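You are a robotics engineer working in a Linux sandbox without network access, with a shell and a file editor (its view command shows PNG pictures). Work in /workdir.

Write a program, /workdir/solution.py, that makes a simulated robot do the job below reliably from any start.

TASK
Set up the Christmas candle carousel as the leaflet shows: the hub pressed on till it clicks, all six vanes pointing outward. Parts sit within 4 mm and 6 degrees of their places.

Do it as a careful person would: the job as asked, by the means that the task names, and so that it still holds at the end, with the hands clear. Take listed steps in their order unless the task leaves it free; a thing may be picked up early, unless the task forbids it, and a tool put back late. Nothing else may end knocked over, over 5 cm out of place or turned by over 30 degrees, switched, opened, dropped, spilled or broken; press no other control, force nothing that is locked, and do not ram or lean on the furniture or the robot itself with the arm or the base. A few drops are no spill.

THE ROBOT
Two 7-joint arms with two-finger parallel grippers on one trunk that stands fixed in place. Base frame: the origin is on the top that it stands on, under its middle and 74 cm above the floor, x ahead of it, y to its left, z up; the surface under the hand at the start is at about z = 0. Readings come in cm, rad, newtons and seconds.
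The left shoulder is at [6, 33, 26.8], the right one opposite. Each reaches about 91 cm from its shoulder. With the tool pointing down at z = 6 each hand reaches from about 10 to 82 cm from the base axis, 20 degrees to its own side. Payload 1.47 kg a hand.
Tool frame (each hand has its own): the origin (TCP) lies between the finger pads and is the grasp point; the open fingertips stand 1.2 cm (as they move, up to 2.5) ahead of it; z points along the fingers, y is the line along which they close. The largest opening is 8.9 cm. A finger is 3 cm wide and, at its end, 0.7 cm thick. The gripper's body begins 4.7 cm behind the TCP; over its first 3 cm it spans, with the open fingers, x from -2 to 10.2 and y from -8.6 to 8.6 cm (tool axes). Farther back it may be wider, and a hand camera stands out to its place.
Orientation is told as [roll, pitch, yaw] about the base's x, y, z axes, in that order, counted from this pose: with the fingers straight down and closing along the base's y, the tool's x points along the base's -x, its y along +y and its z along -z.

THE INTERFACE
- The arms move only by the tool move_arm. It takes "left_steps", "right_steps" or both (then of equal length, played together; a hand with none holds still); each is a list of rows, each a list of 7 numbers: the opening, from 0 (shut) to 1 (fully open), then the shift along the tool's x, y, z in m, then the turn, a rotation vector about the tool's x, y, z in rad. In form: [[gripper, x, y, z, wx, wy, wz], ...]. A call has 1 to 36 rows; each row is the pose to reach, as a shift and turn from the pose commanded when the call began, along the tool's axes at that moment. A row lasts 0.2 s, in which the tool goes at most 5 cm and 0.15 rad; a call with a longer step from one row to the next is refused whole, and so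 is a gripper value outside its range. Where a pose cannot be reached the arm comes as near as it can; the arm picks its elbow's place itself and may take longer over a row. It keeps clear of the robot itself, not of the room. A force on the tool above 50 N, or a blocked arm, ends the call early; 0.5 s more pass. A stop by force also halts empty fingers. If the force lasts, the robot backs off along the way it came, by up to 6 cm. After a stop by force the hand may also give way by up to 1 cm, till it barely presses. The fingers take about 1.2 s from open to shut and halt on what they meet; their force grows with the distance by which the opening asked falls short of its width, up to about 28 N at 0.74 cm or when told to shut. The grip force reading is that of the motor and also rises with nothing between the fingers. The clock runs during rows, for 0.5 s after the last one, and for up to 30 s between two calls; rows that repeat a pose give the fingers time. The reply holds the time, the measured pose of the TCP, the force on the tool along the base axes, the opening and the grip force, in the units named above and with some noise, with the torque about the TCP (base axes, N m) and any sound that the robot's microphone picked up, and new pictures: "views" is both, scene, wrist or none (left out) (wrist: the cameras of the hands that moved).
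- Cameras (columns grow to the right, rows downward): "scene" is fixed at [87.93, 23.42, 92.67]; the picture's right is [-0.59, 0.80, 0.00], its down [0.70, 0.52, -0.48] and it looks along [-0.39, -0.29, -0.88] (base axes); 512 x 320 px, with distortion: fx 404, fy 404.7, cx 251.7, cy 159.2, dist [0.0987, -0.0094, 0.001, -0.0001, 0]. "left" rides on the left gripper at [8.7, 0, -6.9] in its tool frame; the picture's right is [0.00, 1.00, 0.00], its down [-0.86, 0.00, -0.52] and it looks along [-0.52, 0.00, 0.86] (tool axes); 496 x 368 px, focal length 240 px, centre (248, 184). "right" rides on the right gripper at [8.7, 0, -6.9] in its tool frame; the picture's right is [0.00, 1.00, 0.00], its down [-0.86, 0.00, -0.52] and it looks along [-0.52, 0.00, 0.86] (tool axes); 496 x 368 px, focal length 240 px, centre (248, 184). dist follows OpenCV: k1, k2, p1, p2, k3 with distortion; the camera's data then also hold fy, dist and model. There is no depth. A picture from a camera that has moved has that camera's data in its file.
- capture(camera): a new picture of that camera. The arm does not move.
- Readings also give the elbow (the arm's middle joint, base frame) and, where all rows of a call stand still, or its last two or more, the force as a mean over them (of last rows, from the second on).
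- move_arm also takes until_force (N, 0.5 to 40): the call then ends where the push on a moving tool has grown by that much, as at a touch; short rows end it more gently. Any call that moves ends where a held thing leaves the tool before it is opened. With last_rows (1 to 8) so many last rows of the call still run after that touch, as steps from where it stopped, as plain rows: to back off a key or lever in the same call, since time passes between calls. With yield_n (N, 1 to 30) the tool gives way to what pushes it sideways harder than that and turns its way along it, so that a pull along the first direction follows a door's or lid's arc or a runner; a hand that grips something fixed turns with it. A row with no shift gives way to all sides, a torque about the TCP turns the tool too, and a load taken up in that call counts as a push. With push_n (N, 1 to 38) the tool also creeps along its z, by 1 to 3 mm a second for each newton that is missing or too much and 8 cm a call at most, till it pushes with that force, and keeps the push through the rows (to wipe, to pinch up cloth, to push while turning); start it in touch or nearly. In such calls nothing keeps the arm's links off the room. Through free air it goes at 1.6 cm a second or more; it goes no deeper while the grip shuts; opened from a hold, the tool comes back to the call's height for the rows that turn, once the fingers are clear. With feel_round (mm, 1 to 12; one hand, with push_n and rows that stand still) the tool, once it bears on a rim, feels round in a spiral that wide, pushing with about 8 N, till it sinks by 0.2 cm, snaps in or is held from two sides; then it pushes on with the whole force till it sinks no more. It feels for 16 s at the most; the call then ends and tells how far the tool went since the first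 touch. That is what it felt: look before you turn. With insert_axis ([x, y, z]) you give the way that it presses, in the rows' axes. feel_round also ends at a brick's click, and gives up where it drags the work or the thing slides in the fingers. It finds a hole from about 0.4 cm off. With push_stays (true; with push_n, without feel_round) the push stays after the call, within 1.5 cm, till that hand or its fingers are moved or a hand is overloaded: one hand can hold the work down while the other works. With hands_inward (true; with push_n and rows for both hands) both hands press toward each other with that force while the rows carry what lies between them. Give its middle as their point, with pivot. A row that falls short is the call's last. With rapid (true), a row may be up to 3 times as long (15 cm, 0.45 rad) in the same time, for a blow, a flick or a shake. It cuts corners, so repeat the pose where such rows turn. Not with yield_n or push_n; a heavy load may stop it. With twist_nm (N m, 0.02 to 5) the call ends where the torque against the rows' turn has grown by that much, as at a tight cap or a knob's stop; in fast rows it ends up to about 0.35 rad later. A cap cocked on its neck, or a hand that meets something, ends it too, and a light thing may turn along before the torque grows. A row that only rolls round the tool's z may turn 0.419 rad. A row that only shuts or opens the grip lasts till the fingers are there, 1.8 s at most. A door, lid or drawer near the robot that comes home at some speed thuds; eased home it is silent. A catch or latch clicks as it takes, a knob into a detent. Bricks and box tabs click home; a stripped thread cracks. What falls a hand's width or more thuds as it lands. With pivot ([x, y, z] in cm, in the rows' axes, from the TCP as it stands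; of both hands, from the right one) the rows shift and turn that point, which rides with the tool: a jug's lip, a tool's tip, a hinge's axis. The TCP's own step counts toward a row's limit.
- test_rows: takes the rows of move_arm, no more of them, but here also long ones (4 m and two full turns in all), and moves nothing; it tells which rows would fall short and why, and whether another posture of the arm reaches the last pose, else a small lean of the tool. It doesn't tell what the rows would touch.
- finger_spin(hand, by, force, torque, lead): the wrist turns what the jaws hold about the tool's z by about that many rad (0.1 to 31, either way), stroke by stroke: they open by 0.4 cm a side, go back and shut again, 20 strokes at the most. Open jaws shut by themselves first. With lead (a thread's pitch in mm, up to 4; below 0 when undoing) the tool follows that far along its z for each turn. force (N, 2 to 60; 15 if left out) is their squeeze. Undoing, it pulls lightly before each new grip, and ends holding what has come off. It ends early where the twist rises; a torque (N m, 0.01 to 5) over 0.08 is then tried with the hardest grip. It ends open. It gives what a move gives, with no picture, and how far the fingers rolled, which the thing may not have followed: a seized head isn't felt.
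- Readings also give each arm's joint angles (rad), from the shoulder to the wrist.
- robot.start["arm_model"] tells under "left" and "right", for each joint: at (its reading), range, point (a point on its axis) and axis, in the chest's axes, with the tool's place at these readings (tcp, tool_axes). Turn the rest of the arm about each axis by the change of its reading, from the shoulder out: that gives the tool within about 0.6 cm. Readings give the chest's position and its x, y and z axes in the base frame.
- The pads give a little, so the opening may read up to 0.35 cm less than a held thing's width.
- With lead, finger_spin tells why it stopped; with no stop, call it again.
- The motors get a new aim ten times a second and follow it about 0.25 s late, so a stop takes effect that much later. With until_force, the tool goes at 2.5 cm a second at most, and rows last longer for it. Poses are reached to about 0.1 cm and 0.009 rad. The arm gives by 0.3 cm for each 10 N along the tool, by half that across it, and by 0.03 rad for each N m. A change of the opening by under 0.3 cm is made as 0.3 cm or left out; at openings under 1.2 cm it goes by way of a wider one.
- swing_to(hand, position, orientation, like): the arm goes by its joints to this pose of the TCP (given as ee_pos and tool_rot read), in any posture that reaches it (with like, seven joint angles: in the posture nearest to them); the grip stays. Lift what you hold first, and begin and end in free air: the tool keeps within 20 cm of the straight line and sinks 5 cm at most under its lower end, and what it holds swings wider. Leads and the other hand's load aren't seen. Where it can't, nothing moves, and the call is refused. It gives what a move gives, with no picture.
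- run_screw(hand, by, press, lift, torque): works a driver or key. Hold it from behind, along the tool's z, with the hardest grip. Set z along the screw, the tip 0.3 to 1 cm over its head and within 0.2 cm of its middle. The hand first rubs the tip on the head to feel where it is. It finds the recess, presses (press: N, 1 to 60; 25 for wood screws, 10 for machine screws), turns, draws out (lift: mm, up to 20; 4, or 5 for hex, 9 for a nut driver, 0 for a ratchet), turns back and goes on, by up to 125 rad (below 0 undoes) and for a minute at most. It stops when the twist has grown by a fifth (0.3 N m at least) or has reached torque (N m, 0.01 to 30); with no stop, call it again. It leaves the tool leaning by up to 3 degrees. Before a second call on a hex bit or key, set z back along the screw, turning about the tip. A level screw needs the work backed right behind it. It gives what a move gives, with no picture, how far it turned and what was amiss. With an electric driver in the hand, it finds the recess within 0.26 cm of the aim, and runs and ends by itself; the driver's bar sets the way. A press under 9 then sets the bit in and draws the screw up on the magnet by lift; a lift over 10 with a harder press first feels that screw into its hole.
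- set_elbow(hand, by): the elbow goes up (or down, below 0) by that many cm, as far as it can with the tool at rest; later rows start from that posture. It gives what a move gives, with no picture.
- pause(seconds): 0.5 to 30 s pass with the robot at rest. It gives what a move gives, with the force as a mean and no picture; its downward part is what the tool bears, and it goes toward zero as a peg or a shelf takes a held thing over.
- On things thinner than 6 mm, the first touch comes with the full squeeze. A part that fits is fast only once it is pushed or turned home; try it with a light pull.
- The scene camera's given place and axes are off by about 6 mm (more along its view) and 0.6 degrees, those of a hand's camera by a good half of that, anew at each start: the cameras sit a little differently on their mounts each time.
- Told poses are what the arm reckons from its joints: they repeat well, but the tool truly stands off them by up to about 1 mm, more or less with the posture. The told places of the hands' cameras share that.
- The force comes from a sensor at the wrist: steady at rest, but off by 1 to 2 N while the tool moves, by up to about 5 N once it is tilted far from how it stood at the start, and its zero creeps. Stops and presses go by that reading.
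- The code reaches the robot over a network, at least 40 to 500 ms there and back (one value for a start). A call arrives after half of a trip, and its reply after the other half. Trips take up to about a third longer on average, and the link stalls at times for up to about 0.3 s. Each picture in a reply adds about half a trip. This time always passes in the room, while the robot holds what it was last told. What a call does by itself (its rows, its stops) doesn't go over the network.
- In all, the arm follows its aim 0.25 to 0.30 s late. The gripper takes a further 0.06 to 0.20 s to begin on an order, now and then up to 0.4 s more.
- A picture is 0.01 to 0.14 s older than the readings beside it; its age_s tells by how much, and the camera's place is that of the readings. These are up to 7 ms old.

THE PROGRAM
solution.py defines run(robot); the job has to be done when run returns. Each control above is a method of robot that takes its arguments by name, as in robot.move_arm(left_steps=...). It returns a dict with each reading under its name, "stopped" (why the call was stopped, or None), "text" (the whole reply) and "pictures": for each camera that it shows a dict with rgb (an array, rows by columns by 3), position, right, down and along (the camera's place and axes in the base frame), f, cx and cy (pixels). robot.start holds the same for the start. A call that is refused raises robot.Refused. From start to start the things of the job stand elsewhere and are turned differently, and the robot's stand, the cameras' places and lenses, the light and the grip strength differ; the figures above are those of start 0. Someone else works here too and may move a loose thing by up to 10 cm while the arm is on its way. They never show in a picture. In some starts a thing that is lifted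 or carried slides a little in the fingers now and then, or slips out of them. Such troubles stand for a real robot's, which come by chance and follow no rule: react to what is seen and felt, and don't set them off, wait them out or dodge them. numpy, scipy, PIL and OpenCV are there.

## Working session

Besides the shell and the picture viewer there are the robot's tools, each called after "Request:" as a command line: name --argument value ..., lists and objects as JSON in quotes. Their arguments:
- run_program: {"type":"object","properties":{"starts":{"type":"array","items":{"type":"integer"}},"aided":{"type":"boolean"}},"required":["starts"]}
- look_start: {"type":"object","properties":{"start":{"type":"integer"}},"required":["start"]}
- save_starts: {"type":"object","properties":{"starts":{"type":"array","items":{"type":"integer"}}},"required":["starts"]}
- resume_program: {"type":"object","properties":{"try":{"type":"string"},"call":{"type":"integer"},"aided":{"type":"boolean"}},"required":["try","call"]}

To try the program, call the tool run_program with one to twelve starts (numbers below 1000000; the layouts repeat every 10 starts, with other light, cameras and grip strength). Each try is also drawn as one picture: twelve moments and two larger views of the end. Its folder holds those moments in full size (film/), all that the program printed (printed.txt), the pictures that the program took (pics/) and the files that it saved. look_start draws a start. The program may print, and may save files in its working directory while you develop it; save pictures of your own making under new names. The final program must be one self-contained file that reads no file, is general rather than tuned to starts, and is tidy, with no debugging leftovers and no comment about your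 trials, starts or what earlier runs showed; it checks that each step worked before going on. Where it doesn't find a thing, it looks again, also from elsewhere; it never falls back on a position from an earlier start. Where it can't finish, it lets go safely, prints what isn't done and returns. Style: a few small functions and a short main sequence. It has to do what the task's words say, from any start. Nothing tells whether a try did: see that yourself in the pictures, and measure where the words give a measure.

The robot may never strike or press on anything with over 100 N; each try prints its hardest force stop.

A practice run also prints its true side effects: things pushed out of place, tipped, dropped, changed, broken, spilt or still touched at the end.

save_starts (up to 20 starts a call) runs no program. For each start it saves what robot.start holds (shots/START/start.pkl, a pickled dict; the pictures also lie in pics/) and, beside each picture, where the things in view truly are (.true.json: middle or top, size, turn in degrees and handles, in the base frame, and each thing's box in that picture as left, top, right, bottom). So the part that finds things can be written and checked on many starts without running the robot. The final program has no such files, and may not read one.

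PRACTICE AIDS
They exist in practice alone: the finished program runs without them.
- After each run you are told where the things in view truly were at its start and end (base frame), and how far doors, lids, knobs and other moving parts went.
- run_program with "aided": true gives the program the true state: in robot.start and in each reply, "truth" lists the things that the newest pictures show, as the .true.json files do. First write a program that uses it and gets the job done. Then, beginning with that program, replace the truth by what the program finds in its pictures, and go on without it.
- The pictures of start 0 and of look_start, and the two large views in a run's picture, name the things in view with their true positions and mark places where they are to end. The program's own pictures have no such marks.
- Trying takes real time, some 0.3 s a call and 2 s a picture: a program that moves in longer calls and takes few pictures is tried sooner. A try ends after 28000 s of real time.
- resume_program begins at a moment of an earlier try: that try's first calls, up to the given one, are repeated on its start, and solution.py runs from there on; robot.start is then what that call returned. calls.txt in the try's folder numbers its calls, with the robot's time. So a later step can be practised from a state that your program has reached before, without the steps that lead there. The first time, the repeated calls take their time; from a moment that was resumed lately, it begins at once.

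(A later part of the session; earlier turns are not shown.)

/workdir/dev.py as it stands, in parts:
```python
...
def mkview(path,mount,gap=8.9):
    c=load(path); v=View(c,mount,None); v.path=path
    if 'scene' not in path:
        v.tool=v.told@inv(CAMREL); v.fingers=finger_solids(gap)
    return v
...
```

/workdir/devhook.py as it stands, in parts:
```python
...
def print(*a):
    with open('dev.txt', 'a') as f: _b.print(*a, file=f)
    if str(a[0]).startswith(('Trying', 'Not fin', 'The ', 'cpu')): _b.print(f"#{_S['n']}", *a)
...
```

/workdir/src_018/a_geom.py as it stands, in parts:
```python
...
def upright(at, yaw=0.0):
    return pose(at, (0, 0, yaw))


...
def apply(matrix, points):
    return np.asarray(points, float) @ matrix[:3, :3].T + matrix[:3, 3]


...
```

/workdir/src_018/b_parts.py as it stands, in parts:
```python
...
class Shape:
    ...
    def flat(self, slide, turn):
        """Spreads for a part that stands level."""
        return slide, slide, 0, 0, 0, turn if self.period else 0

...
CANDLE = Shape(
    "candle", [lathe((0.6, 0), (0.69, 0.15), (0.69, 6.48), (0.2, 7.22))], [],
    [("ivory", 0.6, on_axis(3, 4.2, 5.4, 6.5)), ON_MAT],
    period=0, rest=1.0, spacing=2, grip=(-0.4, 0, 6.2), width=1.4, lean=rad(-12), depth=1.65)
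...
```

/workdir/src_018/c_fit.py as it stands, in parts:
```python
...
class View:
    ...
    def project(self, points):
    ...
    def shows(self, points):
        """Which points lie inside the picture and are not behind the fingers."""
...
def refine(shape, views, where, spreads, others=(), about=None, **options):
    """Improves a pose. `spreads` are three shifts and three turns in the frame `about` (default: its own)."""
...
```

View /workdir/runs/018_start47/film.png

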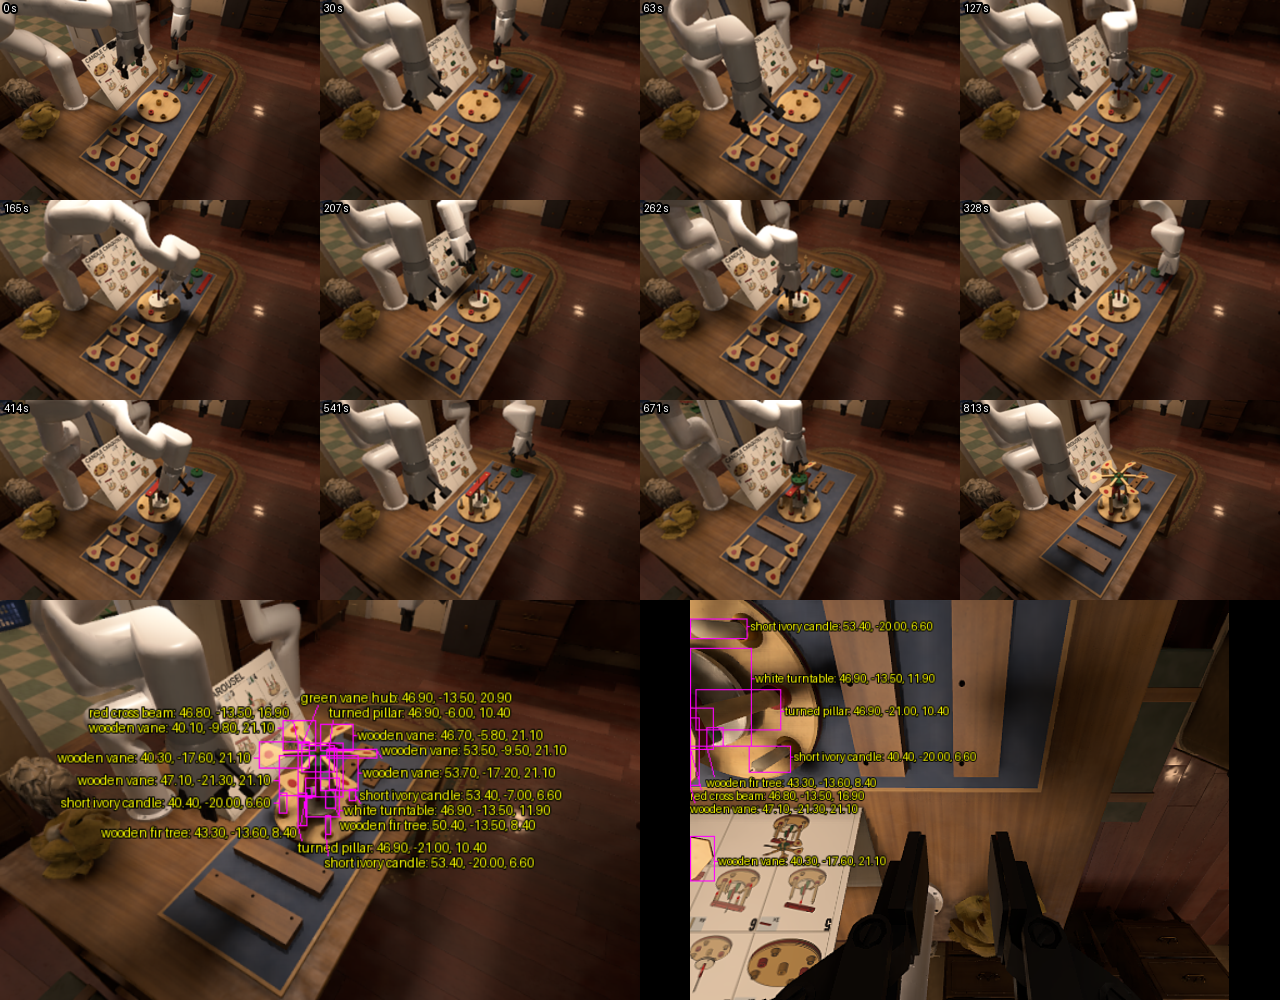

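```bash
cd /workdir && ls runs/018_start47 runs/018_start47/film; ls runs/018_start47/pics | tail -5; for s in 47 50; do echo == $s; grep -n -i "left the tool\|thud\|stopped" runs/018_start$s/calls.txt | cut -c1-260 | head -8; done; head -5 runs/018_start47/calls.txt | cut -c1-300
```

```text
runs/018_start47:
calls.txt
film
film.png
pics
printed.txt
solution.py

runs/018_start47/film:
00_0s.png
01_30s.png
02_63s.png
03_127s.png
04_165s.png
05_207s.png
06_262s.png
07_328s.png
08_414s.png
09_541s.png
10_671s.png
11_813s.png
351_right.png
359_right.json
359_right.png
365_right.json
365_right.png
== 47
== 50
1 2.2 s set_elbow
2 7.4 s move_arm
3 10.0 s move_arm
4 14.1 s move_arm
5 14.3 s capture
```

```bash
cd /workdir && cat dev.py | head -40; ls runs/018_start47/pics/*.png | wc -l; cat runs/018_start47/pics/365_right.json | head -c 900; echo; for s in 47 50; do echo == $s; ls runs/018_start$s/pics/*.png | xargs -n1 basename | tr '\n' ' '; echo; done
```

```text
import sys,glob,os,json,pickle
from tools import load,sheet,tri,onz
ns={}
for f in sorted(glob.glob('/workdir/src/*.py')): exec(compile(open(f).read(),f,'exec'),globals())
CAMREL=np.eye(4); CAMREL[:3,:3]=np.column_stack([(0,1,0),(-.8558,0,-.5173),(-.5173,0,.8558)]); CAMREL[:3,3]=(8.68,0,-6.97)
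class Sh:
    def __init__(s,solids,marks=()): s.solids=[Solid(c) for c in solids]; s.marks=list(marks)
def mkview(path,mount,gap=8.9):
    c=load(path); v=View(c,mount,None); v.path=path
    if 'scene' not in path:
        v.tool=v.told@inv(CAMREL); v.fingers=finger_solids(gap)
    return v
def draw(view,items,scale=3,pad=12,size=None,gain=1.0):
    im=np.clip((view.picture['rgb'][:,:,::-1]/255.)**(1/gain)*255,0,255).astype(np.uint8)
    im=cv2.resize(im,None,fx=scale,fy=scale,interpolation=cv2.INTER_CUBIC); allp=[]
    for it in items:
        p,n=outline(view,*it); uv=(view.project(apply(it[1],p))+.5)*scale-.5; allp.append(uv)
        for u in uv: cv2.circle(im,(int(round(u[0])),int(round(u[1]))),1 if scale>3 else 0,(255,255,0),-1)
    uv=np.vstack(allp)
    if len(uv)==0: return im[:50,:50]
    a=np.maximum(uv.min(0)-pad*scale,0).astype(int);b=(uv.max(0)+pad*scale).astype(int)
    im=im[a[1]:b[1],a[0]:b[0]]
    if size:
        k=min(size[0]/im.shape[1],size[1]/im.shape[0]); im=cv2.resize(im,None,fx=k,fy=k,interpolation=cv2.INTER_AREA if k<1 else cv2.INTER_CUBIC)
    return im
def rect(view,origin,ux,uy,xr,yr,ppc=40,gain=1.6,lab=(0,0)):
    xs=np.arange(xr[0],xr[1],1/ppc);ys=np.arange(yr[1],yr[0],-1/ppc)
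    P=np.array(origin)+xs[None,:,None]*np.array(ux)+ys[:,None,None]*np.array(uy)
    uv=view.project(P).astype(np.float32)
    im=cv2.remap(np.ascontiguousarray(view.picture['rgb'][:,:,::-1]),uv[...,0],uv[...,1],cv2.INTER_CUBIC)
    im=np.clip((im/255.)**(1/gain)*255,0,255).astype(np.uint8)
    for y in range(int(np.ceil(yr[0])),int(yr[1])+1):
        r=int((yr[1]-y)*ppc); cv2.putText(im,str(y),(0,r+4),0,.4,(0,255,255))
        for x in range(int(np.ceil(xr[0])),int(xr[1])+1): cv2.circle(im,(int((x-xr[0])*ppc),r),1,(255,255,0) if x else (0,255,0),-1)
    return im
def side(view,xy,z0,xr,yr,**k):
    d=np.r_[np.array(xy)-view.camera()[:2,3],0];d/=np.linalg.norm(d)
    return rect(view,(*xy,z0),np.cross(d,(0,0,1)),(0,0,1),xr,yr,**k)
def row(ims,out):
    h=max(i.shape[0] for i in ims); cv2.imwrite(out,np.hstack([np.pad(i,((0,h-i.shape[0]),(0,4),(0,0))) for i in ims]))
71
{"position": [42.9, -11.45, 36.71], "right": [0.4944, 0.8691, 0.0113], "down": [0.7409, -0.4281, 0.5175], "along": [0.4547, -0.2476, -0.8555], "f": 239.5, "cx": 248.0, "cy": 184.0, "age_s": 0.052}
== 47
000_left.png 000_right.png 000_scene.png 007_left.png 009_left.png 012_left.png 014_left.png 017_left.png 019_left.png 023_right.png 026_right.png 028_right.png 031_right.png 033_right.png 036_right.png 041_left.png 051_left.png 057_left.png 063_right.png 072_right.png 078_right.png 083_left.png 093_left.png 099_left.png 105_right.png 114_right.png 120_right.png 123_right.png 132_right.png 137_right.png 142_left.png 152_left.png 154_left.png 156_left.png 160_left.png 166_left.png 173_left.png 178_right.png 186_right.png 191_right.png 195_right.png 202_right.png 208_right.png 211_left.png 219_left.png 224_left.png 226_left.png 234_left.png 239_left.png 243_left.png 249_left.png 255_left.png 264_right.png 272_right.png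 278_right.png 282_right.png 289_right.png 295_right.png 302_right.png 305_right.png 311_right.png 317_right.png 320_right.png 327_right.png 332_right.png 336_right.png 343_right.png 348_right.png 351_right.png 359_right.png 365_right.png 
== 50
000_left.png 000_right.png 000_scene.png 007_left.png 009_left.png 012_left.png 016_left.png 018_left.png 021_left.png 025_right.png 027_right.png 030_right.png 032_right.png 035_right.png 037_right.png 043_left.png 052_left.png 058_left.png 065_right.png 074_right.png 080_right.png 085_left.png 095_left.png 101_left.png 106_right.png 114_right.png 120_right.png 123_right.png 132_right.png 137_right.png 142_left.png 152_left.png 154_left.png 156_left.png 160_left.png 166_left.png 173_left.png 178_right.png 186_right.png 191_right.png 195_right.png 202_right.png 208_right.png 211_left.png 219_left.png 224_left.png 226_left.png 234_left.png 239_left.png 243_left.png 249_left.png 254_left.png 265_right.png 273_right.png 278_right.png 281_right.png 289_right.png 294_right.png 297_right.png 304_right.png 309_right.png 312_right.png 320_right.png 325_right.png 328_right.png 335_right.png 341_right.png 344_right.png 351_right.png 357_right.png 
```

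```bash
cd /workdir && cat > t_cand.py <<'EOF'
from dev import *
ims=[]
for s in (42,44,47,51,52):
    dx=5 if s%10 in (1,9) else 0
    P=upright((40.3+dx,-7,3.01))
    paths=sorted(glob.glob(f'runs/018_start{s}/pics/*_right.png'))[-12:]
    best=[]
    for p in paths:
        v=mkview(p,np.zeros(6),2.8)
        if v.shows(apply(P,CANDLE.points)).mean()<.9: continue
        w,sh=refine(CANDLE,[v],P,CANDLE.flat(.3,0))
        best.append((sh,p,w,v))
    sh,p,w,v=max(best,key=lambda b:b[0])
    print(s,p,round(sh,2),w[:3,3].round(2))
    im=np.clip((v.picture['rgb'][:,:,::-1]/255.)**(1/1.4)*255,0,255).astype(np.uint8).copy()
    c=v.project(apply(P,[(0,0,4)]))[0].astype(int); cv2.circle(im,tuple(int(k) for k in c),30,(255,255,0),1); cv2.putText(im,str(s),(5,20),0,.7,(0,255,255),2)
    ims.append(im)
ims.append(ims[0]*0)
cv2.imwrite('v/cand018.png',np.vstack([np.hstack(ims[:3]),np.hstack(ims[3:])]))
ims=[]
for s in (47,50):
    ims.append(np.hstack([cv2.imread(f'runs/018_start{s}/pics/{n}_left.png') for n in (142,152,160)]))
cv2.imwrite('v/slip018.png',np.vstack(ims))
ims=[]
for s in range(42,54):
    p=sorted(glob.glob(f'runs/018_start{s}/pics/*_right.png'))[-1]
    im=cv2.imread(p); im=np.clip((im/255.)**(1/1.3)*255,0,255).astype(np.uint8); im=cv2.resize(im,(372,276),interpolation=cv2.INTER_AREA); cv2.putText(im,str(s),(5,20),0,.7,(0,255,255),2); ims.append(im)
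cv2.imwrite('v/last018.png',np.vstack([np.hstack(ims[i:i+4]) for i in (0,4,8)]))
EOF
python3 t_cand.py
```

```text
42 runs/018_start42/pics/333_right.png 0.86 [40.36 -7.18  3.01]
44 runs/018_start44/pics/324_right.png 0.85 [40.25 -6.94  3.01]
47 runs/018_start47/pics/343_right.png 0.82 [40.33 -6.83  3.01]
51 runs/018_start51/pics/327_right.png 0.82 [45.19 -6.82  3.01]
52 runs/018_start52/pics/348_right.png 0.81 [40.43 -6.88  3.01]
```

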